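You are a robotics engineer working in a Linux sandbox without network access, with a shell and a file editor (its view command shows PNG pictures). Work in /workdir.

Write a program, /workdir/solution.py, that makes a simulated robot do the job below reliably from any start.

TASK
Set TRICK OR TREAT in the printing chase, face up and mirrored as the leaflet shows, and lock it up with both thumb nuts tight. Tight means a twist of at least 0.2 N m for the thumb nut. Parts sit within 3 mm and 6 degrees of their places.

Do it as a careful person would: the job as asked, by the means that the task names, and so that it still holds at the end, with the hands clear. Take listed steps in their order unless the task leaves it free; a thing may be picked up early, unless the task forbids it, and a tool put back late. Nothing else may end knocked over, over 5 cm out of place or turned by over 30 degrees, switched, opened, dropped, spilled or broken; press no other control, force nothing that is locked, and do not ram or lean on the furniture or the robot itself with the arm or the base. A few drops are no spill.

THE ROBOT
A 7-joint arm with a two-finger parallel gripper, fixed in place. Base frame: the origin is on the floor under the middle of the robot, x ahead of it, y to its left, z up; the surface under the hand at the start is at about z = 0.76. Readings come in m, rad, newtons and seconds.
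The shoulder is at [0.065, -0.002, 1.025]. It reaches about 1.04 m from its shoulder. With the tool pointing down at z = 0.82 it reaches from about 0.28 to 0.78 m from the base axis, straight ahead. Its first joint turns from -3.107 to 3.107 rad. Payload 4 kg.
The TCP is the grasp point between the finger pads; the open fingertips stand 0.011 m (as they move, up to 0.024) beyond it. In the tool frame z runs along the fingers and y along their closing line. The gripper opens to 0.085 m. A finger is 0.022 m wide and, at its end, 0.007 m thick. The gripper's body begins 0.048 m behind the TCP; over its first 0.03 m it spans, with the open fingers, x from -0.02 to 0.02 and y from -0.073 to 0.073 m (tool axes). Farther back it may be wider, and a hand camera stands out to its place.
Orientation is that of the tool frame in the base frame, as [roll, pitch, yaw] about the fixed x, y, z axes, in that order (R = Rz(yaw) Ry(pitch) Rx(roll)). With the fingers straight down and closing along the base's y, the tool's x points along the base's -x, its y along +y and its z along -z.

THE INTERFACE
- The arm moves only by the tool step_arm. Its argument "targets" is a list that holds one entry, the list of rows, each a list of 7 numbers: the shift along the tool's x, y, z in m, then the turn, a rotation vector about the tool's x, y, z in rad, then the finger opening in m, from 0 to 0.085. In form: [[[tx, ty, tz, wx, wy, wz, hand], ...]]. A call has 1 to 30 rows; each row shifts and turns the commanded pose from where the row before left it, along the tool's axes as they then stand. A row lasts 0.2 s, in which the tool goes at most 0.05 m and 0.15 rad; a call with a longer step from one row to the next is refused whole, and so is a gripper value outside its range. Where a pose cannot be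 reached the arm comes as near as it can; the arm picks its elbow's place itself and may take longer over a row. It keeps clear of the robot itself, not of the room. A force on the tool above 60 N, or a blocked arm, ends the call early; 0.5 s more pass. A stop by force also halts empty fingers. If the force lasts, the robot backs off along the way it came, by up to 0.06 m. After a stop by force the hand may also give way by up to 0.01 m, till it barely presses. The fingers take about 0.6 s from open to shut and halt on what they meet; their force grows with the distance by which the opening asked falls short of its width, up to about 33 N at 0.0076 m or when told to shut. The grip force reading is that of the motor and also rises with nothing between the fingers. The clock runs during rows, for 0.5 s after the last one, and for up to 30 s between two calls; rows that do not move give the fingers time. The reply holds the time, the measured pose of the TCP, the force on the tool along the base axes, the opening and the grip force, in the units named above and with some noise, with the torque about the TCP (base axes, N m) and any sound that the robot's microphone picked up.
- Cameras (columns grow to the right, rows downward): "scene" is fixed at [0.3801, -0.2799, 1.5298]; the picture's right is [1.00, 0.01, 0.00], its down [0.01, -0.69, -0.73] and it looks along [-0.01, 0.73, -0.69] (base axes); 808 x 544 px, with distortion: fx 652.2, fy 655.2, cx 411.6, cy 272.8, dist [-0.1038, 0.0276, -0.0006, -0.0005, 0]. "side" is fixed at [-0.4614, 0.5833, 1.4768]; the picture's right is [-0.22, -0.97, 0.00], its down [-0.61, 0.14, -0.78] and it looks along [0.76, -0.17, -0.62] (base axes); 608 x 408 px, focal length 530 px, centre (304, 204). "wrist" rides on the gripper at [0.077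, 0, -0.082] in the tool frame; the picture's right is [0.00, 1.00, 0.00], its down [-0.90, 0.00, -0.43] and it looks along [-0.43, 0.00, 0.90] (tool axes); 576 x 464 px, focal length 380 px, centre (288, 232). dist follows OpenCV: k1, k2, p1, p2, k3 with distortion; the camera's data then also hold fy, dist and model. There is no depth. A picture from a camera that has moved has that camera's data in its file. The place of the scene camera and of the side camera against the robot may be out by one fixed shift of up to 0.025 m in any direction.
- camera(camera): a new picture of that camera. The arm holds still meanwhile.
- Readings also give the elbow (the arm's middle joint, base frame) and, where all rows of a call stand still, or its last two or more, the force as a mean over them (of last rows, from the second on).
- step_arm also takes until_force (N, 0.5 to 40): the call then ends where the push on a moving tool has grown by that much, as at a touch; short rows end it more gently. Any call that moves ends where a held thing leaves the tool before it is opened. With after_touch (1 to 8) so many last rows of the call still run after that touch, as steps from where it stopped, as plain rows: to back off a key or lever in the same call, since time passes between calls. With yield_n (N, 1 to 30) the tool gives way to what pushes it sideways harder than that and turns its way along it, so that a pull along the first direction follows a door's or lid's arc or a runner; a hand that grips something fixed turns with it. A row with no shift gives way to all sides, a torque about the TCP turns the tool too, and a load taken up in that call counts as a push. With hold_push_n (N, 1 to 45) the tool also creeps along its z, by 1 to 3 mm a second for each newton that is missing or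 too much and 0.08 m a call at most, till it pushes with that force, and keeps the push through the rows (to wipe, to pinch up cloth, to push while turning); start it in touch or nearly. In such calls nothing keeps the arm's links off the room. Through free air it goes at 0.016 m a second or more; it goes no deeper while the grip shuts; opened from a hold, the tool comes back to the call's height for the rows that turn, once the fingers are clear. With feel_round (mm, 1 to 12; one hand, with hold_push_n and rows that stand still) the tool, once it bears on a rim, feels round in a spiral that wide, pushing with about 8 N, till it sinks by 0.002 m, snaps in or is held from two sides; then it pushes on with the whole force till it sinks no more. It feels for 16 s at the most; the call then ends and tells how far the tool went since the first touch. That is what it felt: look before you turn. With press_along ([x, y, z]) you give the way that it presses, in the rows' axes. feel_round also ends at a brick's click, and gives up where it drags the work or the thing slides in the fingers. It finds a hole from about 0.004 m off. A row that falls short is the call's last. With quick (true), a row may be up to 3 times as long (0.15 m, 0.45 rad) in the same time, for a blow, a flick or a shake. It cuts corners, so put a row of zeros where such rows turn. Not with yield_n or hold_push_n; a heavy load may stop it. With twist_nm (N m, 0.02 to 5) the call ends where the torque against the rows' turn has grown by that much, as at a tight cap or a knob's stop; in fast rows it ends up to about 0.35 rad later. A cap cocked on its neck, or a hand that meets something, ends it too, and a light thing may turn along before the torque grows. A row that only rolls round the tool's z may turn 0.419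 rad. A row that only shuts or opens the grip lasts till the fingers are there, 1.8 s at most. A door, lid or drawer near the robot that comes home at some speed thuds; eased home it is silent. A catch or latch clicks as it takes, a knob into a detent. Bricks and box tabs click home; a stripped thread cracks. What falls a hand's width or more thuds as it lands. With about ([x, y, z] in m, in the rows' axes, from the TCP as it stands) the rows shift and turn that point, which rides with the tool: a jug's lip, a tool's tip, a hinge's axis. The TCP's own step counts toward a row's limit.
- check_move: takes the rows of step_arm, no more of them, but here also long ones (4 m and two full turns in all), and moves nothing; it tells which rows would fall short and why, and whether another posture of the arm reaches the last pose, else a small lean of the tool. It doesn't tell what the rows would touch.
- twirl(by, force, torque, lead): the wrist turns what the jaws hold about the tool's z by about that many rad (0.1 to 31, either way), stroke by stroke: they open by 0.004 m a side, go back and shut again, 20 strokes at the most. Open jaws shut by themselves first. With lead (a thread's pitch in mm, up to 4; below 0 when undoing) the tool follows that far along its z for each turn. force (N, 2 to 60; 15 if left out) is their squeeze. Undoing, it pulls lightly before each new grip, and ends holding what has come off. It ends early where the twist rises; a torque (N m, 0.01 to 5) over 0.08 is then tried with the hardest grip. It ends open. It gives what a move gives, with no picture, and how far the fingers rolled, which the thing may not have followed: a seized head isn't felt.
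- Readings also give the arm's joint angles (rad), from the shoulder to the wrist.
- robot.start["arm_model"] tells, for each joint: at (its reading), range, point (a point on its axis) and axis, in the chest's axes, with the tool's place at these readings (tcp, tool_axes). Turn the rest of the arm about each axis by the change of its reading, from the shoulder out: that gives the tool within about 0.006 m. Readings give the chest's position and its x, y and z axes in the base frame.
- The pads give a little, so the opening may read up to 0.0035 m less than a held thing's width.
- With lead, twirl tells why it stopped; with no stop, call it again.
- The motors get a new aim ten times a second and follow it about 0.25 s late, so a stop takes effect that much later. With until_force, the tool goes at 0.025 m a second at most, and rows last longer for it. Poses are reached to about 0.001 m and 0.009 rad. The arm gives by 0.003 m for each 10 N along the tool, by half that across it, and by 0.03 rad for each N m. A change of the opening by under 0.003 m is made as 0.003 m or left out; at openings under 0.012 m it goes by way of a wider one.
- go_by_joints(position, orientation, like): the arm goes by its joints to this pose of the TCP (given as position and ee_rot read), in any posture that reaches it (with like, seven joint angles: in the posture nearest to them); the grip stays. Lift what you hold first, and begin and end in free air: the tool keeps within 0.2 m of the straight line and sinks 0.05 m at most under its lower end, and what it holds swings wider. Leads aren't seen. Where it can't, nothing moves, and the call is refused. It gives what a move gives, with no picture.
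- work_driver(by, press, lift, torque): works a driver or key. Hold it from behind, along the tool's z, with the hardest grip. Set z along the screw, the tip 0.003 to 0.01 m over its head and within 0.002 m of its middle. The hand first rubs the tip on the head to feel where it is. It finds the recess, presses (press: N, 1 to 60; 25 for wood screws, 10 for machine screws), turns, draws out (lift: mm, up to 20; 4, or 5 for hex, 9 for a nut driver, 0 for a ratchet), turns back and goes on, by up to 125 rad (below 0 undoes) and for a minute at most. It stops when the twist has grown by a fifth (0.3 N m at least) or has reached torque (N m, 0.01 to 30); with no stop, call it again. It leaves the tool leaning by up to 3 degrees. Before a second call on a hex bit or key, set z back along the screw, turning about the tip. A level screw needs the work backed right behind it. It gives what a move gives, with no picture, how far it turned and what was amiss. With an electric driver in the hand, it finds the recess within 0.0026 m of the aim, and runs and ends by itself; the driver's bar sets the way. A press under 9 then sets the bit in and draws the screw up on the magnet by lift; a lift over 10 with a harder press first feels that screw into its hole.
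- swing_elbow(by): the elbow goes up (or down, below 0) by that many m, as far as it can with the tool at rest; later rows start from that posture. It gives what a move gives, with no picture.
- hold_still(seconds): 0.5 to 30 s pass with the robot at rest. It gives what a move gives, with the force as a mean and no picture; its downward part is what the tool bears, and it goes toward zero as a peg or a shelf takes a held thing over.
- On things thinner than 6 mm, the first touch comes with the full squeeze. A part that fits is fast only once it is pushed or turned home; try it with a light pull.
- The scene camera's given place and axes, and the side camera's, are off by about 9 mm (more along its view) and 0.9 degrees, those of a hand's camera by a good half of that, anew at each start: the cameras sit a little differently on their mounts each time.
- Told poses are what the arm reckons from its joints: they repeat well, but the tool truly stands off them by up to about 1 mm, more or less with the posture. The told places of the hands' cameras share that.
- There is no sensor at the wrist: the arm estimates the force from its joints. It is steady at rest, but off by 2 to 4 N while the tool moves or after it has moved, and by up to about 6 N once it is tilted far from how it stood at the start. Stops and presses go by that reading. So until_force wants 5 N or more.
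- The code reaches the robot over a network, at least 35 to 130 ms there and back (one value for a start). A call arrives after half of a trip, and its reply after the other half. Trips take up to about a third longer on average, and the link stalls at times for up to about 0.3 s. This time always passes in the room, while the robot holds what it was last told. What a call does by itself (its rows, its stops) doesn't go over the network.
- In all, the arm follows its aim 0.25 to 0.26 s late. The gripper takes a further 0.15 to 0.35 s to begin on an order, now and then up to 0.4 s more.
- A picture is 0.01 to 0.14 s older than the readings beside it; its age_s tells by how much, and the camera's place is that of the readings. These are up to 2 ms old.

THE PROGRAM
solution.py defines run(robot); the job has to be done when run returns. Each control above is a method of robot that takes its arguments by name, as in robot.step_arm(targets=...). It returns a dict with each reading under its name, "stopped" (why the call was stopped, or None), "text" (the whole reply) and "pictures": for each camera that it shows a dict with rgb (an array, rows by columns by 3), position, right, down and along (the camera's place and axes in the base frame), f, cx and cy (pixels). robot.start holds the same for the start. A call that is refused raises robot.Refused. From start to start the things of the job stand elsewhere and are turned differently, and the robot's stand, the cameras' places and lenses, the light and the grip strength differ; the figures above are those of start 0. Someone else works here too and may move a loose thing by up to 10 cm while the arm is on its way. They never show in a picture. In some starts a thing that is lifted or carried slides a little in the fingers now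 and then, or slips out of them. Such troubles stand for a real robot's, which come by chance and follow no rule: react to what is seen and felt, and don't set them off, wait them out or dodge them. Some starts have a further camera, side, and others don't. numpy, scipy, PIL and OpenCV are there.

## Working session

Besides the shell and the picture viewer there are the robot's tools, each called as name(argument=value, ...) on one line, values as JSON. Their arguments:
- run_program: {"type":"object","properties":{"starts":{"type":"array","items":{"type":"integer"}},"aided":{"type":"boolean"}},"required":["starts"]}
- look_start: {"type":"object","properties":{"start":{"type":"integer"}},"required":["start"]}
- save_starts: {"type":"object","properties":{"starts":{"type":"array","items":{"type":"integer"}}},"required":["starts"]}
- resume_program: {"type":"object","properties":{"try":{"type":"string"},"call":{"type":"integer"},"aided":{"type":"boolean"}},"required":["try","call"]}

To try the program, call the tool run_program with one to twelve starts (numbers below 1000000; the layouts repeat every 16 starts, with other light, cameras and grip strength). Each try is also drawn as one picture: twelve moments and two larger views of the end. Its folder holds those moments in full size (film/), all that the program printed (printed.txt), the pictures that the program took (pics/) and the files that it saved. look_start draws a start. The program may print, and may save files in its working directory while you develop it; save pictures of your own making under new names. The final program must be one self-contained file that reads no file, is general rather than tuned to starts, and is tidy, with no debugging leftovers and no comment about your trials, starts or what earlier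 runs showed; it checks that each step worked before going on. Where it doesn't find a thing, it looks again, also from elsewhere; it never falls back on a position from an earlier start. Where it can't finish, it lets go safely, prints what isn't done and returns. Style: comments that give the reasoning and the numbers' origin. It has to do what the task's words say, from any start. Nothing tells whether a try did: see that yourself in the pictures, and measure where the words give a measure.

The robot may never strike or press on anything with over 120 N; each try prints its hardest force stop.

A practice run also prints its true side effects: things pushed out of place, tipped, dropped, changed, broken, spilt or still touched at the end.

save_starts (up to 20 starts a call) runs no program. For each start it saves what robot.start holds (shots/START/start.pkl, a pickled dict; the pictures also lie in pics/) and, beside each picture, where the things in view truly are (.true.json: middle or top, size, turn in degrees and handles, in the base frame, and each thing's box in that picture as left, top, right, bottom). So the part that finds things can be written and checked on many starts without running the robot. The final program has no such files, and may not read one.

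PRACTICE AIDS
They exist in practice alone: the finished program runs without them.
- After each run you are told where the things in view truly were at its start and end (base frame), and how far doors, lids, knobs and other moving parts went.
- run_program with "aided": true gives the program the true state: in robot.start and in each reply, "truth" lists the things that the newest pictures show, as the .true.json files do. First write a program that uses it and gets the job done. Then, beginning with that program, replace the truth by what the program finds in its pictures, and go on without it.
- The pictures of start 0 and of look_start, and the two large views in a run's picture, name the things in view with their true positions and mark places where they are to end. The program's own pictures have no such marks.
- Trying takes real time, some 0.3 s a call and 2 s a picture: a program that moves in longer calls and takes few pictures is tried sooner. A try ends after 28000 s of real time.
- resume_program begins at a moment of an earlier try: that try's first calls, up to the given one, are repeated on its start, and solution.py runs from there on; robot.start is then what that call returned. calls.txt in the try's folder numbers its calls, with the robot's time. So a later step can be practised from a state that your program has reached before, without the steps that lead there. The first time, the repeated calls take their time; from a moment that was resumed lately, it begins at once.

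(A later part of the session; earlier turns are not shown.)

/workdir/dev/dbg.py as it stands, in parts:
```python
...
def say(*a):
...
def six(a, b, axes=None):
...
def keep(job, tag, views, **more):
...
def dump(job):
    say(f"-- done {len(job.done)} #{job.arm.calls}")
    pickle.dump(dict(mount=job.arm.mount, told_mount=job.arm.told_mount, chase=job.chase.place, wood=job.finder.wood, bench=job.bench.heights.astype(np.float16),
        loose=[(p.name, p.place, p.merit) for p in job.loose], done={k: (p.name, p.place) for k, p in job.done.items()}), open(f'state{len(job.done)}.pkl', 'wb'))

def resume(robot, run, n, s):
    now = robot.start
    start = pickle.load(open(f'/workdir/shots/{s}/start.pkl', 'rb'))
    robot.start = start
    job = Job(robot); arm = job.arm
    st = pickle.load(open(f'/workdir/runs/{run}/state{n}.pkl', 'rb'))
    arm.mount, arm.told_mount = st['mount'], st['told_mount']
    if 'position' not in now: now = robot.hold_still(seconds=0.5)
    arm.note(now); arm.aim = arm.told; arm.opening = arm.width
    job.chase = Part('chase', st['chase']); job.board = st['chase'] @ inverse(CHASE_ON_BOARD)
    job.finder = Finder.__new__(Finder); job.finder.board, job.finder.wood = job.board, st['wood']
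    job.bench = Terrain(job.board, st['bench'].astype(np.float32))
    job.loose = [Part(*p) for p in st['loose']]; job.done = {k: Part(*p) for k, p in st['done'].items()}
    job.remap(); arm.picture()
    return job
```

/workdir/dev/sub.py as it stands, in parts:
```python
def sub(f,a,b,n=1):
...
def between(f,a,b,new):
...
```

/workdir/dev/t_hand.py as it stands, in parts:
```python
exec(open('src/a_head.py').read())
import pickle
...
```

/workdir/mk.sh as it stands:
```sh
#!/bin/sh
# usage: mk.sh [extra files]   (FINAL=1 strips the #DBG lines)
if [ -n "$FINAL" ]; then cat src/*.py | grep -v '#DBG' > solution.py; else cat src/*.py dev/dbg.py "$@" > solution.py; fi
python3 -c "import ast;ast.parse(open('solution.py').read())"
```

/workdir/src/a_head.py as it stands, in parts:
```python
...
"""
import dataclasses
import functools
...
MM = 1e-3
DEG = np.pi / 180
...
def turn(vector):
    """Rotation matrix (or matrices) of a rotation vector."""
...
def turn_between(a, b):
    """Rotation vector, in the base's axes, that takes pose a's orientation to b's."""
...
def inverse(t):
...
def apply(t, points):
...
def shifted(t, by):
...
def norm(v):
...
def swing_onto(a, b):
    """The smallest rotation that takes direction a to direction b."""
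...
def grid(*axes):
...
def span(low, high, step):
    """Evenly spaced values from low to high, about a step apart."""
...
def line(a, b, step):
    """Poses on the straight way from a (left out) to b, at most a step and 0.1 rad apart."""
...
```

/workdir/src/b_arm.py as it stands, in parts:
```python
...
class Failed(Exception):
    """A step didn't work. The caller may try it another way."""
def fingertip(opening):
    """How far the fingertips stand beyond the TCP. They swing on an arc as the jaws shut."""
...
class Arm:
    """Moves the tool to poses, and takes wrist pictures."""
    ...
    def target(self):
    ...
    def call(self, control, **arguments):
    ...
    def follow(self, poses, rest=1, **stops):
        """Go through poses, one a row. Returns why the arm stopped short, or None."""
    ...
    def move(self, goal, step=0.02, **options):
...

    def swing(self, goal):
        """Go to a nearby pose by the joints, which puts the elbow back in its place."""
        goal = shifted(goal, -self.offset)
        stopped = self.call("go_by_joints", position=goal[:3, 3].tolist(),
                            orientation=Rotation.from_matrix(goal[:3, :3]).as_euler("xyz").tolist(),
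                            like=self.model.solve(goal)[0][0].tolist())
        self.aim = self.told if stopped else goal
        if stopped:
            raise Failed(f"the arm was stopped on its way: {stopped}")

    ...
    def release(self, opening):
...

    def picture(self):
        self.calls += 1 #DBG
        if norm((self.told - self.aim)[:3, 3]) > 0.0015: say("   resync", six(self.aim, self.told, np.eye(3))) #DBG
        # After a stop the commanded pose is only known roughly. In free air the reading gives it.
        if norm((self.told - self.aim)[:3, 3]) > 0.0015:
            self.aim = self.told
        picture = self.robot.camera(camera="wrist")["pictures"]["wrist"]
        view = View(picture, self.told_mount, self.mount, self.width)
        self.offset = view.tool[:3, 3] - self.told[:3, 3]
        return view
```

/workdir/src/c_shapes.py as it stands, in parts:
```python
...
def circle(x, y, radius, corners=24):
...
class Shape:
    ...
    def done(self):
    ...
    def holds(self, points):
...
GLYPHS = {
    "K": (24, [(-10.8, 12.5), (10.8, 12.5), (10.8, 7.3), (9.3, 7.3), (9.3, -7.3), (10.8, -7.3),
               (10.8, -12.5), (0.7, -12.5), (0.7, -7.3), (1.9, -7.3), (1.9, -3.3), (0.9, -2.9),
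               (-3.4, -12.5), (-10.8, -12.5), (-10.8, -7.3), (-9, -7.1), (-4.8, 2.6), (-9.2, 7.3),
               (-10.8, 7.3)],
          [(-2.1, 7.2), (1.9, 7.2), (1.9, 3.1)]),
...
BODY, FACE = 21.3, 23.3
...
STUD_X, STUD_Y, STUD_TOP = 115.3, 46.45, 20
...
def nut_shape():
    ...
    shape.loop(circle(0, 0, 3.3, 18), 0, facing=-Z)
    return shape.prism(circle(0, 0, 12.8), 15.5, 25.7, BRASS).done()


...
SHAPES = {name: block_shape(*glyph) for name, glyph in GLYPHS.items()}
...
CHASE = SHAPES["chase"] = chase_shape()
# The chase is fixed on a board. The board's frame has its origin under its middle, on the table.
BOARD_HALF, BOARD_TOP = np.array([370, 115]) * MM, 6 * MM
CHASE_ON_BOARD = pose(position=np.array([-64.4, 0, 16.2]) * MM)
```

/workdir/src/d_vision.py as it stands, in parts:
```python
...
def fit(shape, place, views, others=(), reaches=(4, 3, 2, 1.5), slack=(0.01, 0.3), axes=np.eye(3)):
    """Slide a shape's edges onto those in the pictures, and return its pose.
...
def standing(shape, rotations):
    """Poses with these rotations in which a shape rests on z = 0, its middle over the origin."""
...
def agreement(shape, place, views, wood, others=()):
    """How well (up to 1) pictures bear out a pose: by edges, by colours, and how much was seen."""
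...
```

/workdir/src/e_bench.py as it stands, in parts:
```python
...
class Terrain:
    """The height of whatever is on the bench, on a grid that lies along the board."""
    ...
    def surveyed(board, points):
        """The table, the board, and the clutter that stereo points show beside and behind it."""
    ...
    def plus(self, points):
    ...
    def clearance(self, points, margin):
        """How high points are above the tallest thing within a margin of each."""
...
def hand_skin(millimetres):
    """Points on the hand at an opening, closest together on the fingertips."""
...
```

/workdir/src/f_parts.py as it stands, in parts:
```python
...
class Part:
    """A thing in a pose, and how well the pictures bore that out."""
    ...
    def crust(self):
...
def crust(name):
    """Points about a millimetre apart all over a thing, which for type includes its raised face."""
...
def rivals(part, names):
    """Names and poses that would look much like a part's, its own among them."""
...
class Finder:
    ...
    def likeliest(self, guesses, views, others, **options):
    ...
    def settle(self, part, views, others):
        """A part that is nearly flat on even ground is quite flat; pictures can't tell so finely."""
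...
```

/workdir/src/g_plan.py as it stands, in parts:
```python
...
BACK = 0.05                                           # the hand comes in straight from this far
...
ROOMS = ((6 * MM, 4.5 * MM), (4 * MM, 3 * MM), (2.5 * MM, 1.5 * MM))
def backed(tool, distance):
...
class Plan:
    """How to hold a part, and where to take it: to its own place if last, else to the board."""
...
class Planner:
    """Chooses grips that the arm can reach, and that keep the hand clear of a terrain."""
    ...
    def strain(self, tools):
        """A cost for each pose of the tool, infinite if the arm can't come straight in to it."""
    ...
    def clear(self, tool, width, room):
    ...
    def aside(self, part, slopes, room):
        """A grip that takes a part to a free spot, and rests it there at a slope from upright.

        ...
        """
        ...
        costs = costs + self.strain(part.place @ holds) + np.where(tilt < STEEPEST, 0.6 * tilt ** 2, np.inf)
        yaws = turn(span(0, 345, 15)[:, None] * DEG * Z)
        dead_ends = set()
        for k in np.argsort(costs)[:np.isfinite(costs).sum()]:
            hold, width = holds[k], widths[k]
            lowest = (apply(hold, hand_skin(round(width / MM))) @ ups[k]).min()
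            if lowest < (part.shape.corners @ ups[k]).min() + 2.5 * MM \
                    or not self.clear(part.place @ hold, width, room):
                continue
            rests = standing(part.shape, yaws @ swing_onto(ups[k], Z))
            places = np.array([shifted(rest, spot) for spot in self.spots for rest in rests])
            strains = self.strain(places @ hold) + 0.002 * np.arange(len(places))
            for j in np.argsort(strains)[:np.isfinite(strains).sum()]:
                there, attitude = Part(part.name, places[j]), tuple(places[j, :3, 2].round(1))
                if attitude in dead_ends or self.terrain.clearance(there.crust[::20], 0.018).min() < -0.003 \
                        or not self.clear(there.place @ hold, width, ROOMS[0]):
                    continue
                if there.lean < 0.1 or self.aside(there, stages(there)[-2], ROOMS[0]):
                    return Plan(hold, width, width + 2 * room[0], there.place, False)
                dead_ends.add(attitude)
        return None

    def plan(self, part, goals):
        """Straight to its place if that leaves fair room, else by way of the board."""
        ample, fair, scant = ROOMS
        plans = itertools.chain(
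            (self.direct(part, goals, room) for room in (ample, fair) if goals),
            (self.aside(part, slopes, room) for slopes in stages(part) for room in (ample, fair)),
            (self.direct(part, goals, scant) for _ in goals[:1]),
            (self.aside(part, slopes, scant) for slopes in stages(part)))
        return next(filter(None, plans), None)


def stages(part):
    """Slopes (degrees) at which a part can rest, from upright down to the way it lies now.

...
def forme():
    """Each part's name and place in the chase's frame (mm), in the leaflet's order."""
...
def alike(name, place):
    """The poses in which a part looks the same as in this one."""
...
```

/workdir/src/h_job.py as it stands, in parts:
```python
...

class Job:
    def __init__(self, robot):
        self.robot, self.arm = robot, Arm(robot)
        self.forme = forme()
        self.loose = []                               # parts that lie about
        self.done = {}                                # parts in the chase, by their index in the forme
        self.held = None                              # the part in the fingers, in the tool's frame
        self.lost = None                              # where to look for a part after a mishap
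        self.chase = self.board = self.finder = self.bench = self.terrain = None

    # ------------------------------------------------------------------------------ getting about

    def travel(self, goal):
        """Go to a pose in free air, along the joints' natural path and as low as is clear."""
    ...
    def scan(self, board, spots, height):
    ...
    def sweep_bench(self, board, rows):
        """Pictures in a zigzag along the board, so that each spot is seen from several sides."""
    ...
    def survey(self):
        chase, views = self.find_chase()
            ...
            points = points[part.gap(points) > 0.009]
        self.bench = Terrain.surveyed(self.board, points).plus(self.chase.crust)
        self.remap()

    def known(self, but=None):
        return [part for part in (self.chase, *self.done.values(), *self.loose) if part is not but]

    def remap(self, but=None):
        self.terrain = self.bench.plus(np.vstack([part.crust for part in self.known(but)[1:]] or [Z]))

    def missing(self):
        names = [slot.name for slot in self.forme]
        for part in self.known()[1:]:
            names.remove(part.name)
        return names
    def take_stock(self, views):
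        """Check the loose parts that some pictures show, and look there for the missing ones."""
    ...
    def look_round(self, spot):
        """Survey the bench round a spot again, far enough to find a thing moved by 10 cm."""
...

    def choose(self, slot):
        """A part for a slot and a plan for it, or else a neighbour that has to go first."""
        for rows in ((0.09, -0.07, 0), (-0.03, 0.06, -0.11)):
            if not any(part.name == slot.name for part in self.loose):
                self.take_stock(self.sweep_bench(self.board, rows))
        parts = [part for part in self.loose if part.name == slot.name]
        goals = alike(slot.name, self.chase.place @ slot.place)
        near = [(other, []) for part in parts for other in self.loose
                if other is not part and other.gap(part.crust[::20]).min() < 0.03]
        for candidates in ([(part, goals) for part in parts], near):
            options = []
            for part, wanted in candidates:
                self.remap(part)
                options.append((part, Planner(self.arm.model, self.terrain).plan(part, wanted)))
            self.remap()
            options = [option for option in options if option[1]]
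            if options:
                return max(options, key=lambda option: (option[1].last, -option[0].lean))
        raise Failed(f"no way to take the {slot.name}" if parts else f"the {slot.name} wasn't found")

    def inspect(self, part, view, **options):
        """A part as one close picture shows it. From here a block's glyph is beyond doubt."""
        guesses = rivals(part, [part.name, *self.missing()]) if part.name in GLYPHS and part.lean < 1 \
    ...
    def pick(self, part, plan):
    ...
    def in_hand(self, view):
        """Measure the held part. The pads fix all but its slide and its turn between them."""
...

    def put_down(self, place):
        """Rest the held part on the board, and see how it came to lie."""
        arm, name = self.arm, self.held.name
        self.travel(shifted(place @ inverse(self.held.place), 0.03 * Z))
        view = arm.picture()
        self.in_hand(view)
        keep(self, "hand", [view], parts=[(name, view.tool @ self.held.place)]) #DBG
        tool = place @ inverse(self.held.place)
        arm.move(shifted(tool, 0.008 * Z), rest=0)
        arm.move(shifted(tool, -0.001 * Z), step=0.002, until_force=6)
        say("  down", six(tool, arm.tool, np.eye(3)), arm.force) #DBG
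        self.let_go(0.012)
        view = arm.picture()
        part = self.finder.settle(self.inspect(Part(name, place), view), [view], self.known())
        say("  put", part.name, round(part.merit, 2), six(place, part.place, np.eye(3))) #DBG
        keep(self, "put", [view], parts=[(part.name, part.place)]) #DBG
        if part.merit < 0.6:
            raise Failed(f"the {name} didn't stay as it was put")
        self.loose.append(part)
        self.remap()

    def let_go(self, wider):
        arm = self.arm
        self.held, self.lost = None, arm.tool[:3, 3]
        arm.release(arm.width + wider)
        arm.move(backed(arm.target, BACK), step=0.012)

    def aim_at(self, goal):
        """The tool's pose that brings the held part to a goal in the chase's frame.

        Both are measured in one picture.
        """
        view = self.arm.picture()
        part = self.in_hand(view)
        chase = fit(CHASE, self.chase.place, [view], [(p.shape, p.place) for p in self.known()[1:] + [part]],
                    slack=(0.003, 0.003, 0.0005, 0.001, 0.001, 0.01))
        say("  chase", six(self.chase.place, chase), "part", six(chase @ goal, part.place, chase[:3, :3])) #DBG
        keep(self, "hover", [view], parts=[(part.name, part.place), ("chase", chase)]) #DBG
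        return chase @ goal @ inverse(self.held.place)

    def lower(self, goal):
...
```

```bash
cd /workdir && r=$(ls -d runs/* | tail -1); grep -E "^(off|felt|lift|  chase|  in hand)" $r/log.txt | cut -c1-330
```

```text
  in hand 0.84 [-0.13 -0.17  0.    0.04 -0.01 -0.  ] or 0.89 [-0.72 -0.28  0.74  0.16 -0.14  0.  ]
  chase [-1.24 -0.48 -0.1  -0.01 -0.    0.02] part [ 1.63  0.26 26.12 -0.12  0.15 -0.18]
lift [-0.7  0.7 -0.1]
  in hand 0.82 [-0.   -0.08  0.01  0.04 -0.   -0.  ] or 0.88 [-1.17 -0.17  2.43  0.25  3.64  0.  ]
  chase [-0.93 -0.26  0.05  0.    0.01  0.29] part [-0.38 -0.62 11.92 -0.17  0.16 -0.44]
off (0, 0) [-0.01 -0.11  5.42 -0.09  0.09  0.05] [ 1.6 -0.8  1.8]
felt 17.2 [-2.06 -0.62  3.93  0.2  -0.09 -1.44] [-2.2 -3.8  8.4] []
lift [ 0.8  0.9 -1.4]
  in hand 0.78 [-0.68 -0.06 -0.06  0.03  0.01  0.  ] or 0.9 [-0.95 -0.03  0.59  0.04  3.36  0.  ]
  chase [-1.22 -0.98 -0.16 -0.01  0.    0.4 ] part [ 1.29 -1.08  5.74  2.71 -1.42  0.76]
off (0, 2.5) [-2.27  2.81  5.34  0.32 -0.08  0.45] [1.9 0.1 0.8]
felt 12.5 [-4.18 -7.31  3.4   0.91 -0.21  0.04] [-3.1 -2.3  1.6] ['stopped in row 10: it sank and bears again, or is held from two sides; the commanded pose is now the measured one']
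lift [ 0.  -0.1  0.4]
  in hand 0.84 [-0.03  0.09 -0.01 -0.04  0.01  0.01] or 0.88 [ 0.4   0.16 -0.99 -0.07 -1.96  0.01]
  chase [-0.84 -2.    0.35  0.01  0.01  0.09] part [ 1.82  4.14 11.11  0.11  0.03  0.31]
off (-2.5, 0) [-3.02 -1.2   3.46  0.19 -0.08 -0.16] [-2.1 -3.1  2.1]
felt 8.8 [-0.4  -8.76  3.08  1.07 -0.39 -0.97] [ 6.4 -1.7  8.1] []
lift [ 3.  -4.3 -0.5]
  in hand 0.81 [ 0.03 -0.02 -0.01 -0.    0.    0.  ] or 0.86 [ 1.1  -0.06 -0.62  0.03  3.92  0.01]
  chase [-0.85 -0.33  0.03 -0.    0.   -0.28] part [-1.78 -8.2   3.56 -1.01  0.17  0.46]
off (0, 0) [-3.07  2.38  5.56 -0.15  0.34  0.08] [2.2 0.2 0.5]
felt 10.3 [-4.49 -1.87  3.58 -0.68 -0.23 -0.16] [-0.4 -0.7 -0.8] ['stopped in row 10: it sank and bears again, or is held from two sides; the commanded pose is now the measured one']
  in hand 0.86 [-0.17 -0.08 -0.02  0.03 -0.01 -0.01] or 0.89 [ 0.23 -0.06 -0.78  0.12 -0.29 -0.01]
  chase [-0.35 -1.34  0.16  0.01  0.    0.01] part [-0.19  0.35 11.97  0.02 -0.22 -0.3 ]
```

```bash
cd /workdir && python3 - <<'EOF'
exec(open('dev/sub.py').read())
H='src/h_job.py'
between(H,'class Job:','    # ------------------------------------------------------------------------------ getting about','''class Job:
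    def __init__(self, robot):
        self.robot, self.arm = robot, Arm(robot)
        self.forme = forme()
        self.loose = []                               # parts that lie about
        self.done = set()                             # slots of the forme that are filled
        self.held = None                              # the part in the fingers, in the tool's frame
        self.lost = None                              # where to look for a part that is unaccounted for
        self.chase = self.board = self.finder = self.bench = self.terrain = None

''')
between(H,'        self.bench = Terrain.surveyed','    def missing(self)','''        self.bench = Terrain.surveyed(self.board, points)
        self.remap()

    def placed(self, index):
        return Part(self.forme[index].name, self.chase.place @ self.forme[index].place)

    def known(self, but=None):
        return [part for part in (self.chase, *map(self.placed, self.done), *self.loose) if part is not but]

    def remap(self, but=None):
        self.terrain = self.bench.plus(np.vstack([part.crust for part in self.known(but)]))

''')
between(H,'    def choose(self, slot):','    def inspect(self','''    def choose(self, slot):
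        """A part for a slot and a plan for it, or else a neighbour that has to go first."""
        for rows in ((0.09, -0.07, 0), (-0.03, 0.06, -0.11)):
            if not any(part.name == slot.name for part in self.loose):
                self.take_stock(self.sweep_bench(self.board, rows))
        parts = [part for part in self.loose if part.name == slot.name]
        goals = alike(slot.name, self.chase.place @ slot.place)
        near = [(other, []) for part in parts for other in self.loose
                if other is not part and other.gap(part.crust[::20]).min() < 0.03]
        for candidates in ([(part, goals) for part in parts], near):
            options = []
            for part, wanted in candidates:
                self.remap(part)
                options.append((part, Planner(self.arm.model, self.terrain).plan(part, wanted)))
            self.remap()
            options = [option for option in options if option[1]]
            if options:
                return max(options, key=lambda option: (option[1].last, -option[0].lean))
        self.lost = parts[0].middle if parts else None
        raise Failed(f"no way to take the {slot.name}" if parts else f"the {slot.name} wasn't found")

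''')
between(H,'    def put_down(self, place):',None,'''    def put_down(self, place):
        """Rest the held part on the board, and see how it came to lie."""
        arm, name = self.arm, self.held.name
        self.travel(shifted(place @ inverse(self.held.place), 0.035 * Z))
        view = arm.picture()
        self.in_hand(view)
        keep(self, "hand", [view], parts=[(name, view.tool @ self.held.place)]) #DBG
        tool = place @ inverse(self.held.place)
        arm.feel_down(shifted(tool, -0.002 * Z), 0.008)
        say("  down", six(tool, arm.tool, np.eye(3)), arm.force) #DBG
        self.let_go(0.012)
        view = arm.picture()
        part = self.finder.settle(self.inspect(Part(name, place), view), [view], self.known())
        say("  put", part.name, round(part.merit, 2), six(place, part.place, np.eye(3))) #DBG
        keep(self, "put", [view], parts=[(part.name, part.place)]) #DBG
        if part.merit < 0.62:
            raise Failed(f"the {name} didn't stay as it was put")
        self.loose.append(part)
        self.lost = None
        self.remap()

    def let_go(self, wider):
        arm = self.arm
        self.held, self.lost = None, arm.tool[:3, 3]
        arm.release(arm.width + wider)
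        arm.move(backed(arm.target, BACK), step=0.012)

    def track_chase(self, views, others=()):
        """The chase only stands on the board, and creeps when it is pushed. Follow it."""
        others = [(part.shape, part.place) for part in (*self.known()[1:], *others)]
        last = self.chase.place
        for offsets in ([0], span(-0.009, 0.009, 0.003)):
            fits = [fit(CHASE, shifted(last, offset), views, others,
                        slack=(0.003, 0.003, 1e-4, 1e-4, 1e-4, 0.02))
                    for offset in grid(offsets, offsets, [0])]
            merits = [agreement(CHASE, place, views, self.finder.wood, others)[0] for place in fits]
            say("  chase", round(max(merits), 2), six(last, fits[np.argmax(merits)])) #DBG
            if max(merits) > 0.4:
                self.chase = Part("chase", fits[np.argmax(merits)])
                return
        raise Failed("the chase isn't where it was")

    def aim_at(self, goal):
        """The tool's pose that brings the held part to a goal in the chase's frame.

        Both are measured in one picture.
        """
        view = self.arm.picture()
        part = self.in_hand(view)
        keep(self, "hover", [view], parts=[(part.name, part.place), ("chase", self.chase.place)], done=set(self.done)) #DBG
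        self.track_chase([view], [part])
        tool = self.chase.place @ goal @ inverse(self.held.place)
        hand = apply(tool, hand_skin(round(self.arm.width / MM)))
        say("  part", six(self.chase.place @ goal, part.place, self.chase.place[:3, :3]), "room", round(min(other.gap(hand).min() for other in self.known()) / MM, 1)) #DBG
        if part.merit < 0.45 or min(other.gap(hand).min() for other in self.known()) < -1.5 * MM:
            raise Failed(f"the {part.name} has slid too far in the fingers")
        return tool

    def lower(self, goal):
        """Lower the held part to a goal in the chase's frame. Returns the tool's pose there."""
        arm, name = self.arm, self.held.name
        rim = {"bar": 0, "lock": FACE, "nut": STUD_TOP}.get(name, 12.5) * MM - goal[2, 3]
        # A nut drops 2 mm onto its stud, where the thread begins. That is 6 mm above its seat.
        home = 6.7 * MM if name == "nut" else 3 * MM
        self.travel(shifted(self.chase.place @ goal @ inverse(self.held.place), (0.04 - goal[2, 3]) * Z))
        tool = self.aim_at(goal)
        for error in np.array([[0, 0, 0], [0, 0, 0], [0.6, 0.6, 0], [-0.6, -0.6, 0]]) * MM:
            arm.move(shifted(tool, (rim + 0.005) * Z), step=0.005, until_force=10)
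            tool = self.aim_at(goal)
            arm.feel_down(shifted(tool, self.chase.place[:3, :3] @ error - 0.0015 * Z), rim + 0.003)
            say(f"  down #{arm.calls}", six(tool, arm.tool, self.chase.place[:3, :3]), arm.force) #DBG
            if (arm.tool - tool)[2, 3] < home:
                return tool
        raise Failed(f"the {name} didn't go down into its place")

    def sits(self, index, views):
        """Whether pictures show a slot rightly filled, with a margin on the 3 mm and 6 degrees."""
        part, axes = self.placed(index), self.chase.place[:3, :3]
        others = [other for other in self.known() if norm(other.middle - part.middle) > MM]
        guesses = rivals(part, GLYPHS) if part.name in GLYPHS else [(part.name, part.place)]
        seen = self.finder.likeliest(guesses, views, others, reaches=(8, 5, 3, 2), axes=axes,
                                     slack=np.array([3, 3, 0.2, 2, 2, 100]) * MM)
        turned = min(norm(turn_between(place, seen.place)) for place in alike(part.name, part.place))
        say("  set", part.name, seen.name, round(seen.merit, 2), six(part.place, seen.place, axes)) #DBG
        keep(self, "set", views, parts=[(seen.name, seen.place)]) #DBG
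        # Bright steel takes on the colours round it, so the lock bar gets less merit than the rest.
        return seen.name == part.name and seen.merit > (0.35 if part.name == "lock" else 0.5) \\
            and norm(seen.middle - part.middle) < 2.5 * MM and (turned < 4 * DEG or part.name == "nut")

    def tighten(self):
        """Run the held nut down its six turns of M6 thread, till it bears 0.3 N m.

        The pads slip at about 0.4 N m, so a weak grip is tried with less, though over the 0.2 asked.
        """
        arm, rolled = self.arm, 0
        self.held, self.lost = None, arm.tool[:3, 3]
        for torque in (0.3, 0.3, 0.3, 0.3, 0.3, 0.26, 0.23):
            stopped = arm.twirl(np.clip(41 - rolled, 1, 15), torque)
            rolled += arm.reply["fingers rolled"]
            say(f"  twirl #{arm.calls}", torque, round(rolled, 2), stopped) #DBG
            if stopped and rolled > 30:
                arm.twirl(0.5, torque + 0.05)
                say("  snug", arm.reply["fingers rolled"], arm.reply["stopped"]) #DBG
                return
        raise Failed("the nut didn't come tight")

    def insert(self, index, goal):
        """Set the held part in its slot, and see that it sits there."""
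        arm, name = self.arm, self.held.name
        # A block comes down a little to the right of its place, and then closes up its row.
        gap = 0.004 * (name in GLYPHS)
        tool = self.lower(shifted(inverse(self.chase.place) @ goal, gap * X))
        if gap:
            left = -self.chase.place[:3, 0]
            arm.move(shifted(tool, (gap + 0.0013) * left), step=0.0015)
            say("  slid", six(shifted(tool, gap * left), arm.tool, self.chase.place[:3, :3]), arm.force) #DBG
            arm.move(shifted(arm.target, -0.001 * left), rest=0)
        if name == "nut":
            self.tighten()
        self.let_go(0.007)
        views = [arm.picture()]
        self.track_chase(views, [self.placed(index)])
        if not self.sits(index, views):
            raise Failed(f"the {name} doesn't sit right")
        self.done.add(index)
        self.lost = None
        self.remap()

    # ------------------------------------------------------------------------------ the whole job

    def proof(self):
        """Look the forme over from three sides, and strike off whatever doesn't sit right."""
        views = self.scan(self.chase.place, [(0.05, 0.03), (0.1, -0.04), (0, -0.04)], 0.21)
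        self.track_chase(views)
        wrong = [index for index in sorted(self.done) if not self.sits(index, views)]
        if wrong:
            self.done -= set(wrong)
            self.lost = self.chase.middle
            raise Failed(f"the {self.forme[wrong[0]].name} has left its place")

    def withdraw(self):
        """After a mishap, get the hand into free air."""
        arm = self.arm
        arm.aim = arm.told
        if self.held and not arm.gripped:
            self.held, self.lost = None, arm.tool[:3, 3]
        if not self.held:
            arm.release(arm.width + 0.007)
            arm.move(backed(arm.target, 0.02), step=0.005, until_force=15)
        lowest = apply(arm.tool, fingertip(arm.width) * Z)[2] - self.board[2, 3]
        arm.move(shifted(arm.target, max(0, 0.085 - lowest) * Z), step=0.005, until_force=15)
        self.remap()

    def step(self):
        """Do the next thing: put right what went wrong, or else move one part."""
        if self.held:
            self.put_down(Planner(self.arm.model, self.terrain).anywhere(self.held, self.arm.gripped))
        elif self.lost is not None:
            spot, self.lost = self.lost, None
            self.look_round(spot)
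        else:
            index = min(set(range(len(self.forme))) - self.done)
            if self.forme[index].name == "lock":
                self.proof()
            part, plan = self.choose(self.forme[index])
            self.pick(part, plan)
            if plan.last:
                self.insert(index, plan.place)
            else:
                self.put_down(plan.place)
            dump(self) #DBG

    def work(self):
        """Fill the slots in order. A smooth job takes 19 to 25 steps, and a mishap a few more."""
        mishaps = 0
        for _ in range(80):
            try:
                self.step()
                if len(self.done) == len(self.forme):
                    return self.proof()
            except Failed as failure:
                say("FAILED", failure, f"#{self.arm.calls} t={self.arm.reply['time']:.0f}") #DBG
                mishaps += 1
                if mishaps > 15:
                    raise
                print(f"Trying again: {failure}.")
                self.withdraw()
        raise Failed("the parts were moved about to no end")

    def retire(self):
        """Leave the hand empty and well above the work."""
        if self.held:
            with contextlib.suppress(Failed):
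                self.withdraw()
                self.step()
        if self.held:                                 # with no way to the board, set it down right here
            self.arm.feel_down(shifted(self.arm.target, -0.2 * Z), 0)
            self.let_go(0.012)
        self.arm.move(shifted(self.arm.target, 0.05 * Z), step=0.005, until_force=15)


def run(robot):
    job = Job(robot)
    try:
        job.survey()
        dump(job) #DBG
        job.work()
        print("The forme is set and locked up.")
    except Failed as failure:
        left = [slot.name for index, slot in enumerate(job.forme) if index not in job.done]
        print(f"Not finished: {failure}. Still to do: {', '.join(left)}.")
    with contextlib.suppress(Failed):
        job.retire()
''')
sub('src/a_head.py','import dataclasses','import contextlib\nimport dataclasses')
B='src/b_arm.py'
sub(B,'    def swing(self, goal):','''    def feel_down(self, goal, slow):
        """Come straight down to a goal till something is met, gently over the last stretch."""
        above = shifted(goal, min(slow, self.target[2, 3] - goal[2, 3]) * Z)
        return self.follow(np.r_[line(self.target, above, 0.004), line(above, goal, 0.0018)],
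                           until_force=7)

    def swing(self, goal):''')
sub(B,'    def picture(self):','''    def twirl(self, by, torque):
        """Screw down what is between the fingers, on a thread of 1 mm pitch. They end open."""
        self.gripped = None
        stopped = self.call("twirl", by=float(by), force=15, torque=torque, lead=1)
        self.aim, self.opening = self.told, self.width
        return stopped

    def picture(self):''')
G='src/g_plan.py'
between(G,'        yaws = turn(span(0, 345, 15)[:, None] * DEG * Z)\n        dead_ends','    def plan(self','''        dead_ends = set()
        for k in np.argsort(costs)[:np.isfinite(costs).sum()]:
            if not self.clear(part.place @ holds[k], widths[k], room):
                continue
            for there in self.restings(part.name, holds[k], widths[k], ups[k], dead_ends):
                if there.lean < 0.1 or self.aside(there, stages(there)[-2], ROOMS[0]):
                    return Plan(holds[k], widths[k], widths[k] + 2 * room[0], there.place, False)
                dead_ends.add(tuple(there.place[:3, 2].round(1)))
        return None

    def restings(self, name, hold, width, up, dead_ends=()):
        """The ways, easiest first, to rest a held part on a free spot with one of its sides up."""
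        shape = SHAPES[name]
        if (apply(hold, hand_skin(round(width / MM))) @ up).min() < (shape.corners @ up).min() + 2.5 * MM:
            return                                    # the fingers would meet the board first
        rests = standing(shape, turn(span(0, 345, 15)[:, None] * DEG * Z) @ swing_onto(up, Z))
        places = np.array([shifted(rest, spot) for spot in self.spots for rest in rests])
        strains = self.strain(places @ hold) + 0.002 * np.arange(len(places))
        for k in np.argsort(strains)[:np.isfinite(strains).sum()]:
            there = Part(name, places[k])
            if tuple(there.place[:3, 2].round(1)) not in dead_ends \\
                    and self.terrain.clearance(there.crust[::20], 0.018).min() > -0.003 \\
                    and self.clear(there.place @ hold, width, ROOMS[0]):
                yield there

    def anywhere(self, held, width):
        """A place on the board for a held part, the right way up if the grip allows it."""
        for up in (Z, X, -X, Y, -Y, -Z):
            for there in self.restings(held.name, inverse(held.place), width, up):
                return there.place
        raise Failed(f"there is nowhere to put the {held.name}")

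''')
C='src/c_shapes.py'
sub(C,"circle(0, 0, 12.8), 15.5","circle(0, 0, 12.7), 15.5")
sub(C,"# The chase is fixed on a board. The","# The chase stands in the middle of a board. The")
D='dev/dbg.py'
sub(D,"done={k: (p.name, p.place) for k, p in job.done.items()}), open(f'state{len(job.done)}.pkl', 'wb'))","done=set(job.done), board=job.board), open(f'state{job.arm.calls}.pkl', 'wb'))")
sub(D,"job.board = st['chase'] @ inverse(CHASE_ON_BOARD)","job.board = st['board']")
sub(D,"job.done = {k: Part(*p) for k, p in st['done'].items()}","job.done = set(st['done']); arm.calls = n")
EOF
./mk.sh; cat > dev/rep.py <<'EOF'
"""compact report of runs: rep.py 020"""
import sys,glob,re,os
import numpy as np
for r in sorted(glob.glob(f'/workdir/runs/{sys.argv[1]}*')):
    if not os.path.exists(r+'/log.txt'): print(r,'no log'); continue
    L=open(r+'/log.txt').read().split('\n')
    def col(tag,i): return np.array([float(l.split()[i]) for l in L if l.startswith(tag)] or [np.nan])
    sets=[l for l in L if l.startswith('  set')]
    off=np.array([[float(x) for x in l[l.index('[')+1:l.index(']')].split()] for l in sets] or [[0]*6])
    m=[(float(l.split()[3]),l.split()[1]) for l in sets]
    ch=col('  chase',1)
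    print(os.path.basename(r),'picks',sum(l.startswith('pick') for l in L),'downs',sum(l.startswith('  down #') for l in L),'slid',sum('SLID' in l for l in L),
      'set min',min([x for x in m if x[1]!='lock'] or [0]),min([x for x in m if x[1]=='lock'] or [0]),'off',np.abs(off[:,:2]).max(0),'chase',ch.min(),'hand',col('  in hand',2).min(),'twirl',[l.split()[3] for l in L if l.startswith('  twirl') and 'None' not in l],[l.split()[1] for l in L if l.startswith('  snug')])
    for l in L:
        if l.startswith('FAILED') or (l.startswith('stock') and 'missing []' not in l): print('    ',l[:110])
EOF
```

```text
(no output)
```

run_program(starts=[17,20,22,23,25,27])

```text
start 17: the program ran to its end; ended at 1579 s after 684 calls; force stops 0; side effects: none; picture: runs/020_start17/film.png
truly, at the start (base frame, m): spacing bar middle [0.443, 0.328, 0.773], turned 27.0 degrees; spacing bar middle [0.523, 0.2, 0.773], turned 143.0 degrees; wood letter block middle [0.221, 0.551, 0.778], turned 58.0 degrees; wood letter block middle [0.325, 0.734, 0.776], turned -78.0 degrees; wood letter block middle [0.372, 0.351, 0.778], turned -117.0 degrees; wood letter block middle [0.524, 0.377, 0.778], turned 153.0 degrees; wood letter block middle [0.478, 0.436, 0.778], turned 95.0 degrees; pumpkin block middle [0.638, 0.37, 0.778], turned 98.0 degrees; wood letter block middle [0.158, 0.687, 0.778], turned 42.0 degrees; wood letter block middle [0.297, 0.61, 0.778], turned -65.0 degrees; bat block middle [0.463, 0.589, 0.777], turned -22.0 degrees; wood letter block middle [0.266, 0.48, 0.778], turned 40.0 degrees; wood letter block middle [0.257, 0.716, 0.778], turned -19.0 degrees; wood letter block middle [0.717, 0.23, 0.772], turned -90.0 degrees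; wood letter block middle [0.157, 0.821, 0.772], turned -56.0 degrees; wood letter block middle [0.393, 0.637, 0.778], turned -52.0 degrees
truly, at the end (base frame, m): spacing bar middle [0.391, 0.524, 0.78], turned -46.0 degrees; spacing bar middle [0.358, 0.491, 0.78], turned -46.0 degrees; wood letter block middle [0.382, 0.567, 0.788], turned -46.0 degrees; wood letter block middle [0.397, 0.552, 0.788], turned -46.0 degrees; wood letter block middle [0.408, 0.54, 0.788], turned 134.0 degrees; wood letter block middle [0.421, 0.527, 0.788], turned -46.0 degrees; wood letter block middle [0.313, 0.503, 0.788], turned -46.0 degrees; pumpkin block middle [0.349, 0.534, 0.788], turned -46.0 degrees; wood letter block middle [0.365, 0.518, 0.788], turned -46.0 degrees; wood letter block middle [0.381, 0.501, 0.788], turned -46.0 degrees; bat block middle [0.399, 0.483, 0.788], turned -46.0 degrees; wood letter block middle [0.435, 0.512, 0.788], turned -46.0 degrees; wood letter block middle [0.328, 0.489, 0.788], turned -46.0 degrees; wood letter block middle [0.341, 0.475, 0.788], turned -46.0 degrees; wood letter block middle [0.354, 0.462, 0.788], turned -46.0 degrees; wood letter block middle [0.369, 0.447, 0.788], turned -46.0 degrees
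Trying again: the fingers shut to 20 mm, not 30.
Trying again: the R isn't lying as it was.
Trying again: the R isn't lying as it was.
Trying again: the R isn't lying as it was.
The forme is set and locked up.

start 20: the program ran to its end; ended at 1705 s after 736 calls; force stops 0; side effects: none; picture: runs/020_start20/film.png
truly, at the start (base frame, m): spacing bar middle [0.689, -0.063, 0.773], turned -180.0 degrees; spacing bar middle [0.806, 0.048, 0.773], turned 101.0 degrees; wood letter block middle [0.261, 0.388, 0.778], turned 137.0 degrees; wood letter block middle [0.532, 0.321, 0.778], turned -67.0 degrees; wood letter block middle [0.34, 0.557, 0.772], turned 105.0 degrees; wood letter block middle [0.906, 0.008, 0.776], turned 141.0 degrees; wood letter block middle [0.367, 0.274, 0.778], turned 67.0 degrees; pumpkin block middle [0.689, 0.056, 0.778], turned 73.0 degrees; wood letter block middle [0.481, 0.418, 0.778], turned -140.0 degrees; wood letter block middle [0.761, -0.032, 0.778], turned 9.0 degrees; bat block middle [0.687, 0.224, 0.777], turned -114.0 degrees; wood letter block middle [0.394, 0.487, 0.778], turned -157.0 degrees; wood letter block middle [0.601, 0.313, 0.776], turned -28.0 degrees; wood letter block middle [0.823, -0.102, 0.775], turned 23.0 degrees; wood letter block middle [0.219, 0.413, 0.772], turned -33.0 degrees; wood letter block middle [0.481, 0.271, 0.778], turned 170.0 degrees
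truly, at the end (base frame, m): spacing bar middle [0.568, 0.208, 0.78], turned 135.0 degrees; spacing bar middle [0.535, 0.176, 0.78], turned -45.0 degrees; wood letter block middle [0.558, 0.252, 0.788], turned -45.0 degrees; wood letter block middle [0.573, 0.237, 0.788], turned -45.0 degrees; wood letter block middle [0.585, 0.225, 0.788], turned 135.0 degrees; wood letter block middle [0.532, 0.146, 0.788], turned -45.0 degrees; wood letter block middle [0.612, 0.197, 0.788], turned -45.0 degrees; pumpkin block middle [0.525, 0.219, 0.788], turned -45.0 degrees; wood letter block middle [0.542, 0.202, 0.788], turned -45.0 degrees; wood letter block middle [0.558, 0.186, 0.788], turned -45.0 degrees; bat block middle [0.576, 0.168, 0.788], turned -45.0 degrees; wood letter block middle [0.49, 0.187, 0.788], turned -45.0 degrees; wood letter block middle [0.505, 0.172, 0.788], turned -45.0 degrees; wood letter block middle [0.518, 0.16, 0.788], turned -45.0 degrees; wood letter block middle [0.598, 0.213, 0.788], turned -45.0 degrees; wood letter block middle [0.546, 0.131, 0.788], turned -45.0 degrees
Trying again: the A isn't lying as it was.
Trying again: the E isn't lying as it was.
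Trying again: the R didn't stay as it was put.
The forme is set and locked up.

start 22: the program ran to its end; ended at 1862 s after 864 calls; force stops 0; side effects: none; picture: runs/020_start22/film.png
truly, at the start (base frame, m): spacing bar middle [0.498, 0.201, 0.773], turned 48.0 degrees; spacing bar middle [0.591, 0.41, 0.772], turned 34.0 degrees; wood letter block middle [0.178, 0.646, 0.778], turned 176.0 degrees; wood letter block middle [0.15, 0.567, 0.778], turned -149.0 degrees; wood letter block middle [0.296, 0.632, 0.778], turned -40.0 degrees; wood letter block middle [0.476, 0.252, 0.778], turned -46.0 degrees; wood letter block middle [0.01, 0.666, 0.778], turned -170.0 degrees; pumpkin block middle [0.367, 0.303, 0.778], turned 165.0 degrees; wood letter block middle [0.23, 0.588, 0.778], turned 49.0 degrees; wood letter block middle [0.216, 0.429, 0.777], turned 99.0 degrees; bat block middle [0.412, 0.578, 0.776], turned 23.0 degrees; wood letter block middle [0.036, 0.779, 0.77], turned -51.0 degrees; wood letter block middle [0.22, 0.696, 0.778], turned -32.0 degrees; wood letter block middle [0.655, 0.33, 0.776], turned -95.0 degrees; wood letter block middle [0.131, 0.661, 0.778], turned -52.0 degrees; wood letter block middle [0.467, 0.401, 0.778], turned 122.0 degrees
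truly, at the end (base frame, m): spacing bar middle [0.321, 0.526, 0.78], turned -45.0 degrees; spacing bar middle [0.287, 0.494, 0.78], turned -45.0 degrees; wood letter block middle [0.31, 0.57, 0.788], turned -45.0 degrees; wood letter block middle [0.326, 0.555, 0.788], turned -45.0 degrees; wood letter block middle [0.337, 0.543, 0.788], turned 135.0 degrees; wood letter block middle [0.35, 0.53, 0.788], turned -45.0 degrees; wood letter block middle [0.365, 0.515, 0.788], turned -45.0 degrees; pumpkin block middle [0.278, 0.537, 0.788], turned -45.0 degrees; wood letter block middle [0.283, 0.464, 0.788], turned -45.0 degrees; wood letter block middle [0.31, 0.504, 0.788], turned -45.0 degrees; bat block middle [0.328, 0.486, 0.788], turned -45.0 degrees; wood letter block middle [0.298, 0.449, 0.788], turned -46.0 degrees; wood letter block middle [0.257, 0.491, 0.788], turned -45.0 degrees; wood letter block middle [0.27, 0.477, 0.788], turned -45.0 degrees; wood letter block middle [0.294, 0.52, 0.788], turned -45.0 degrees; wood letter block middle [0.242, 0.505, 0.788], turned -45.0 degrees
Trying again: the A isn't lying as it was.
Trying again: the T didn't stay as it was put.
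Trying again: the T isn't lying as it was.
Trying again: the T isn't lying as it was.
Trying again: the T isn't lying as it was.
Trying again: the T isn't lying as it was.
Trying again: the T isn't lying as it was.
Trying again: the T isn't lying as it was.
Trying again: the T isn't lying as it was.
Trying again: the lock didn't go down into its place.
Trying again: the lock didn't go down into its place.
The forme is set and locked up.

start 23: the program ran to its end; ended at 1630 s after 653 calls; force stops 0; side effects: none; picture: runs/020_start23/film.png
truly, at the start (base frame, m): spacing bar middle [0.722, 0.2, 0.767], turned -45.0 degrees; spacing bar middle [0.521, 0.062, 0.773], turned 140.0 degrees; wood letter block middle [0.234, 0.443, 0.772], turned -68.0 degrees; wood letter block middle [0.26, 0.345, 0.778], turned -172.0 degrees; wood letter block middle [0.341, 0.529, 0.772], turned -93.0 degrees; wood letter block middle [0.694, -0.096, 0.778], turned -157.0 degrees; wood letter block middle [0.38, 0.272, 0.778], turned -145.0 degrees; pumpkin block middle [0.665, 0.256, 0.775], turned -2.0 degrees; wood letter block middle [0.434, 0.464, 0.778], turned -169.0 degrees; wood letter block middle [0.767, -0.074, 0.778], turned 143.0 degrees; bat block middle [0.458, 0.116, 0.777], turned -59.0 degrees; wood letter block middle [0.348, 0.342, 0.778], turned 161.0 degrees; wood letter block middle [0.412, 0.397, 0.778], turned 28.0 degrees; wood letter block middle [0.689, 0.067, 0.778], turned 136.0 degrees; wood letter block middle [0.402, 0.198, 0.778], turned 111.0 degrees; wood letter block middle [0.803, 0.125, 0.772], turned -135.0 degrees
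truly, at the end (base frame, m): spacing bar middle [0.536, 0.174, 0.78], turned 135.0 degrees; spacing bar middle [0.568, 0.207, 0.78], turned -45.0 degrees; wood letter block middle [0.558, 0.251, 0.788], turned -45.0 degrees; wood letter block middle [0.573, 0.235, 0.788], turned -45.0 degrees; wood letter block middle [0.585, 0.224, 0.788], turned -45.0 degrees; wood letter block middle [0.542, 0.201, 0.788], turned -45.0 degrees; wood letter block middle [0.49, 0.186, 0.788], turned -45.0 degrees; pumpkin block middle [0.525, 0.217, 0.788], turned -45.0 degrees; wood letter block middle [0.597, 0.211, 0.788], turned -45.0 degrees; wood letter block middle [0.558, 0.185, 0.788], turned 135.0 degrees; bat block middle [0.576, 0.166, 0.788], turned -45.0 degrees; wood letter block middle [0.547, 0.13, 0.788], turned -45.0 degrees; wood letter block middle [0.505, 0.171, 0.788], turned -45.0 degrees; wood letter block middle [0.518, 0.158, 0.788], turned -45.0 degrees; wood letter block middle [0.531, 0.145, 0.788], turned -45.0 degrees; wood letter block middle [0.612, 0.196, 0.788], turned -45.0 degrees
The forme is set and locked up.

start 25: the program ran to its end; ended at 1912 s after 866 calls; force stops 0; side effects: none; picture: runs/020_start25/film.png
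truly, at the start (base frame, m): spacing bar middle [0.655, 0.248, 0.773], turned -155.0 degrees; spacing bar middle [0.642, 0.362, 0.772], turned -161.0 degrees; wood letter block middle [0.044, 0.68, 0.778], turned 133.0 degrees; wood letter block middle [0.392, 0.617, 0.769], turned -156.0 degrees; wood letter block middle [0.147, 0.611, 0.778], turned -140.0 degrees; wood letter block middle [0.477, 0.319, 0.778], turned 94.0 degrees; wood letter block middle [0.187, 0.722, 0.778], turned -177.0 degrees; pumpkin block middle [0.554, 0.219, 0.778], turned -160.0 degrees; wood letter block middle [0.258, 0.73, 0.776], turned 153.0 degrees; wood letter block middle [0.539, 0.459, 0.775], turned -169.0 degrees; bat block middle [0.162, 0.829, 0.772], turned 76.0 degrees; wood letter block middle [0.239, 0.413, 0.778], turned 107.0 degrees; wood letter block middle [0.476, 0.487, 0.778], turned -139.0 degrees; wood letter block middle [0.575, 0.115, 0.772], turned 63.0 degrees; wood letter block middle [0.169, 0.547, 0.778], turned -150.0 degrees; wood letter block middle [0.482, 0.207, 0.778], turned 62.0 degrees
truly, at the end (base frame, m): spacing bar middle [0.323, 0.457, 0.78], turned 135.0 degrees; spacing bar middle [0.356, 0.491, 0.78], turned 135.0 degrees; wood letter block middle [0.346, 0.534, 0.788], turned -45.0 degrees; wood letter block middle [0.361, 0.519, 0.788], turned -45.0 degrees; wood letter block middle [0.373, 0.507, 0.788], turned -45.0 degrees; wood letter block middle [0.33, 0.484, 0.788], turned -45.0 degrees; wood letter block middle [0.334, 0.413, 0.788], turned -45.0 degrees; pumpkin block middle [0.313, 0.5, 0.788], turned -45.0 degrees; wood letter block middle [0.319, 0.428, 0.788], turned -45.0 degrees; wood letter block middle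 [0.346, 0.468, 0.788], turned 135.0 degrees; bat block middle [0.364, 0.449, 0.788], turned -45.0 degrees; wood letter block middle [0.278, 0.469, 0.788], turned -45.0 degrees; wood letter block middle [0.293, 0.455, 0.788], turned -45.0 degrees; wood letter block middle [0.306, 0.442, 0.788], turned -45.0 degrees; wood letter block middle [0.385, 0.494, 0.788], turned -45.0 degrees; wood letter block middle [0.401, 0.479, 0.788], turned -45.0 degrees
Trying again: the C didn't stay as it was put.
Trying again: the part slipped out of the fingers.
Trying again: the part slipped out of the fingers.
Trying again: the part slipped out of the fingers.
Trying again: the part slipped out of the fingers.
Trying again: the part slipped out of the fingers.
Trying again: the part slipped out of the fingers.
The forme is set and locked up.

start 27: the program ran to its end; ended at 4062 s after 2004 calls; force stops 0; side effects: none; picture: runs/020_start27/film.png
truly, at the start (base frame, m): spacing bar middle [0.577, -0.068, 0.773], turned 9.0 degrees; spacing bar middle [0.672, -0.052, 0.773], turned -98.0 degrees; wood letter block middle [0.466, 0.183, 0.778], turned 158.0 degrees; wood letter block middle [0.467, 0.443, 0.778], turned -173.0 degrees; wood letter block middle [0.515, 0.559, 0.775], turned -28.0 degrees; wood letter block middle [0.456, -0.034, 0.777], turned -137.0 degrees; wood letter block middle [0.57, 0.297, 0.778], turned 158.0 degrees; pumpkin block middle [0.588, -0.005, 0.778], turned 20.0 degrees; wood letter block middle [0.455, 0.4, 0.776], turned 86.0 degrees; wood letter block middle [0.688, 0.235, 0.778], turned -168.0 degrees; bat block middle [0.63, 0.071, 0.778], turned -110.0 degrees; wood letter block middle [0.618,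 0.398, 0.778], turned 0.0 degrees; wood letter block middle [0.698, 0.379, 0.776], turned -121.0 degrees; wood letter block middle [0.682, -0.183, 0.778], turned -80.0 degrees; wood letter block middle [0.461, 0.091, 0.778], turned 66.0 degrees; wood letter block middle [0.58, 0.053, 0.778], turned -76.0 degrees
truly, at the end (base frame, m): spacing bar middle [0.597, 0.194, 0.78], turned -91.0 degrees; spacing bar middle [0.55, 0.196, 0.78], turned 89.0 degrees; wood letter block middle [0.621, 0.232, 0.788], turned -91.0 degrees; wood letter block middle [0.62, 0.21, 0.788], turned -91.0 degrees; wood letter block middle [0.62, 0.194, 0.788], turned -91.0 degrees; wood letter block middle [0.574, 0.209, 0.788], turned -91.0 degrees; wood letter block middle [0.526, 0.157, 0.788], turned -91.0 degrees; pumpkin block middle [0.575, 0.233, 0.788], turned -91.0 degrees; wood letter block middle [0.526, 0.178, 0.788], turned -91.0 degrees; wood letter block middle [0.574, 0.187, 0.788], turned 89.0 degrees; bat block middle [0.573, 0.161, 0.788], turned -91.0 degrees; wood letter block middle [0.619, 0.155, 0.788], turned -91.0 degrees; wood letter block middle [0.528, 0.216, 0.788], turned -91.0 degrees; wood letter block middle [0.527, 0.197, 0.788], turned -91.0 degrees; wood letter block middle [0.619, 0.176, 0.788], turned -91.0 degrees; wood letter block middle [0.527, 0.236, 0.788], turned -91.0 degrees
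Trying again: the bat isn't lying as it was.
Trying again: the A isn't lying as it was.
Trying again: the nut didn't go down into its place.
Trying again: the nut doesn't sit right.
Trying again: the nut wasn't found.
Trying again: the nut wasn't found.
Trying again: the nut wasn't found.
Trying again: the nut wasn't found.
Trying again: the nut wasn't found.
Trying again: the nut wasn't found.
Trying again: the nut wasn't found.
Trying again: the nut wasn't found.
Trying again: the nut wasn't found.
Trying again: the nut wasn't found.
Trying again: the nut wasn't found.
Not finished: the nut wasn't found. Still to do: nut.
```

```bash
cd /workdir && cp -r src bak/src_020 && python3 dev/rep.py 020 | grep -v "wasn't found" | uniq | cut -c1-230 | grep -v "missing \['nut'\]"
```

```text
020_start17 picks 27 downs 19 slid 12 set min (0.66, 'bar') (0.68, 'lock') off [1.88 0.79] chase 0.55 hand 0.53 twirl ['38.71', '38.43'] ['0.017', '0.279']
     FAILED the fingers shut to 20 mm, not 30 #109 t=200
     FAILED the R isn't lying as it was #453 t=778
     FAILED the R isn't lying as it was #480 t=829
     FAILED the R isn't lying as it was #528 t=923
020_start20 picks 28 downs 19 slid 5 set min (0.66, 'bar') (0.64, 'lock') off [1.43 0.7 ] chase 0.61 hand 0.27 twirl ['37.89', '38.08'] ['0.209', '0.209']
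     FAILED the A isn't lying as it was #393 t=702
     FAILED the E isn't lying as it was #466 t=839
     FAILED the R didn't stay as it was put #535 t=963
020_start22 picks 33 downs 27 slid 4 set min (0.74, 'bar') (0.58, 'lock') off [1.42 1.01] chase 0.57 hand 0.49 twirl ['38.08', '37.84'] ['0.279', '0.035']
     FAILED the A isn't lying as it was #335 t=583
     FAILED the T didn't stay as it was put #455 t=781
     FAILED the T isn't lying as it was #481 t=825
     FAILED the T isn't lying as it was #505 t=863
     FAILED the T isn't lying as it was #529 t=902
     FAILED the T isn't lying as it was #553 t=940
     FAILED the T isn't lying as it was #577 t=978
     FAILED the T isn't lying as it was #601 t=1017
     FAILED the T isn't lying as it was #625 t=1056
     FAILED the lock didn't go down into its place #744 t=1271
     FAILED the lock didn't go down into its place #779 t=1332
020_start23 picks 25 downs 19 slid 5 set min (0.66, 'R') (0.56, 'lock') off [0.8 0.8] chase 0.54 hand 0.49 twirl ['37.91', '38.34'] ['0.017', '0.506']
020_start25 picks 31 downs 21 slid 12 set min (0.66, 'bar') (0.51, 'lock') off [1.03 0.8 ] chase 0.59 hand 0.14 twirl ['38.06', '38.05'] ['0.506', '0.279']
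     FAILED the C didn't stay as it was put #162 t=296
     FAILED the part slipped out of the fingers #244 t=438
     FAILED the part slipped out of the fingers #498 t=876
     FAILED the part slipped out of the fingers #552 t=961
     FAILED the part slipped out of the fingers #583 t=1012
     FAILED the part slipped out of the fingers #743 t=1488
     FAILED the part slipped out of the fingers #793 t=1580
020_start27 picks 25 downs 23 slid 7 set min (0.64, 'E') (0.82, 'lock') off [2.96 0.95] chase 0.45 hand 0.49 twirl ['37.82', '38.03'] ['0.506', '0.506']
     FAILED the bat isn't lying as it was #314 t=558
     FAILED the A isn't lying as it was #421 t=743
     FAILED the nut didn't go down into its place #613 t=1248
     FAILED the nut doesn't sit right #648 t=1481
```

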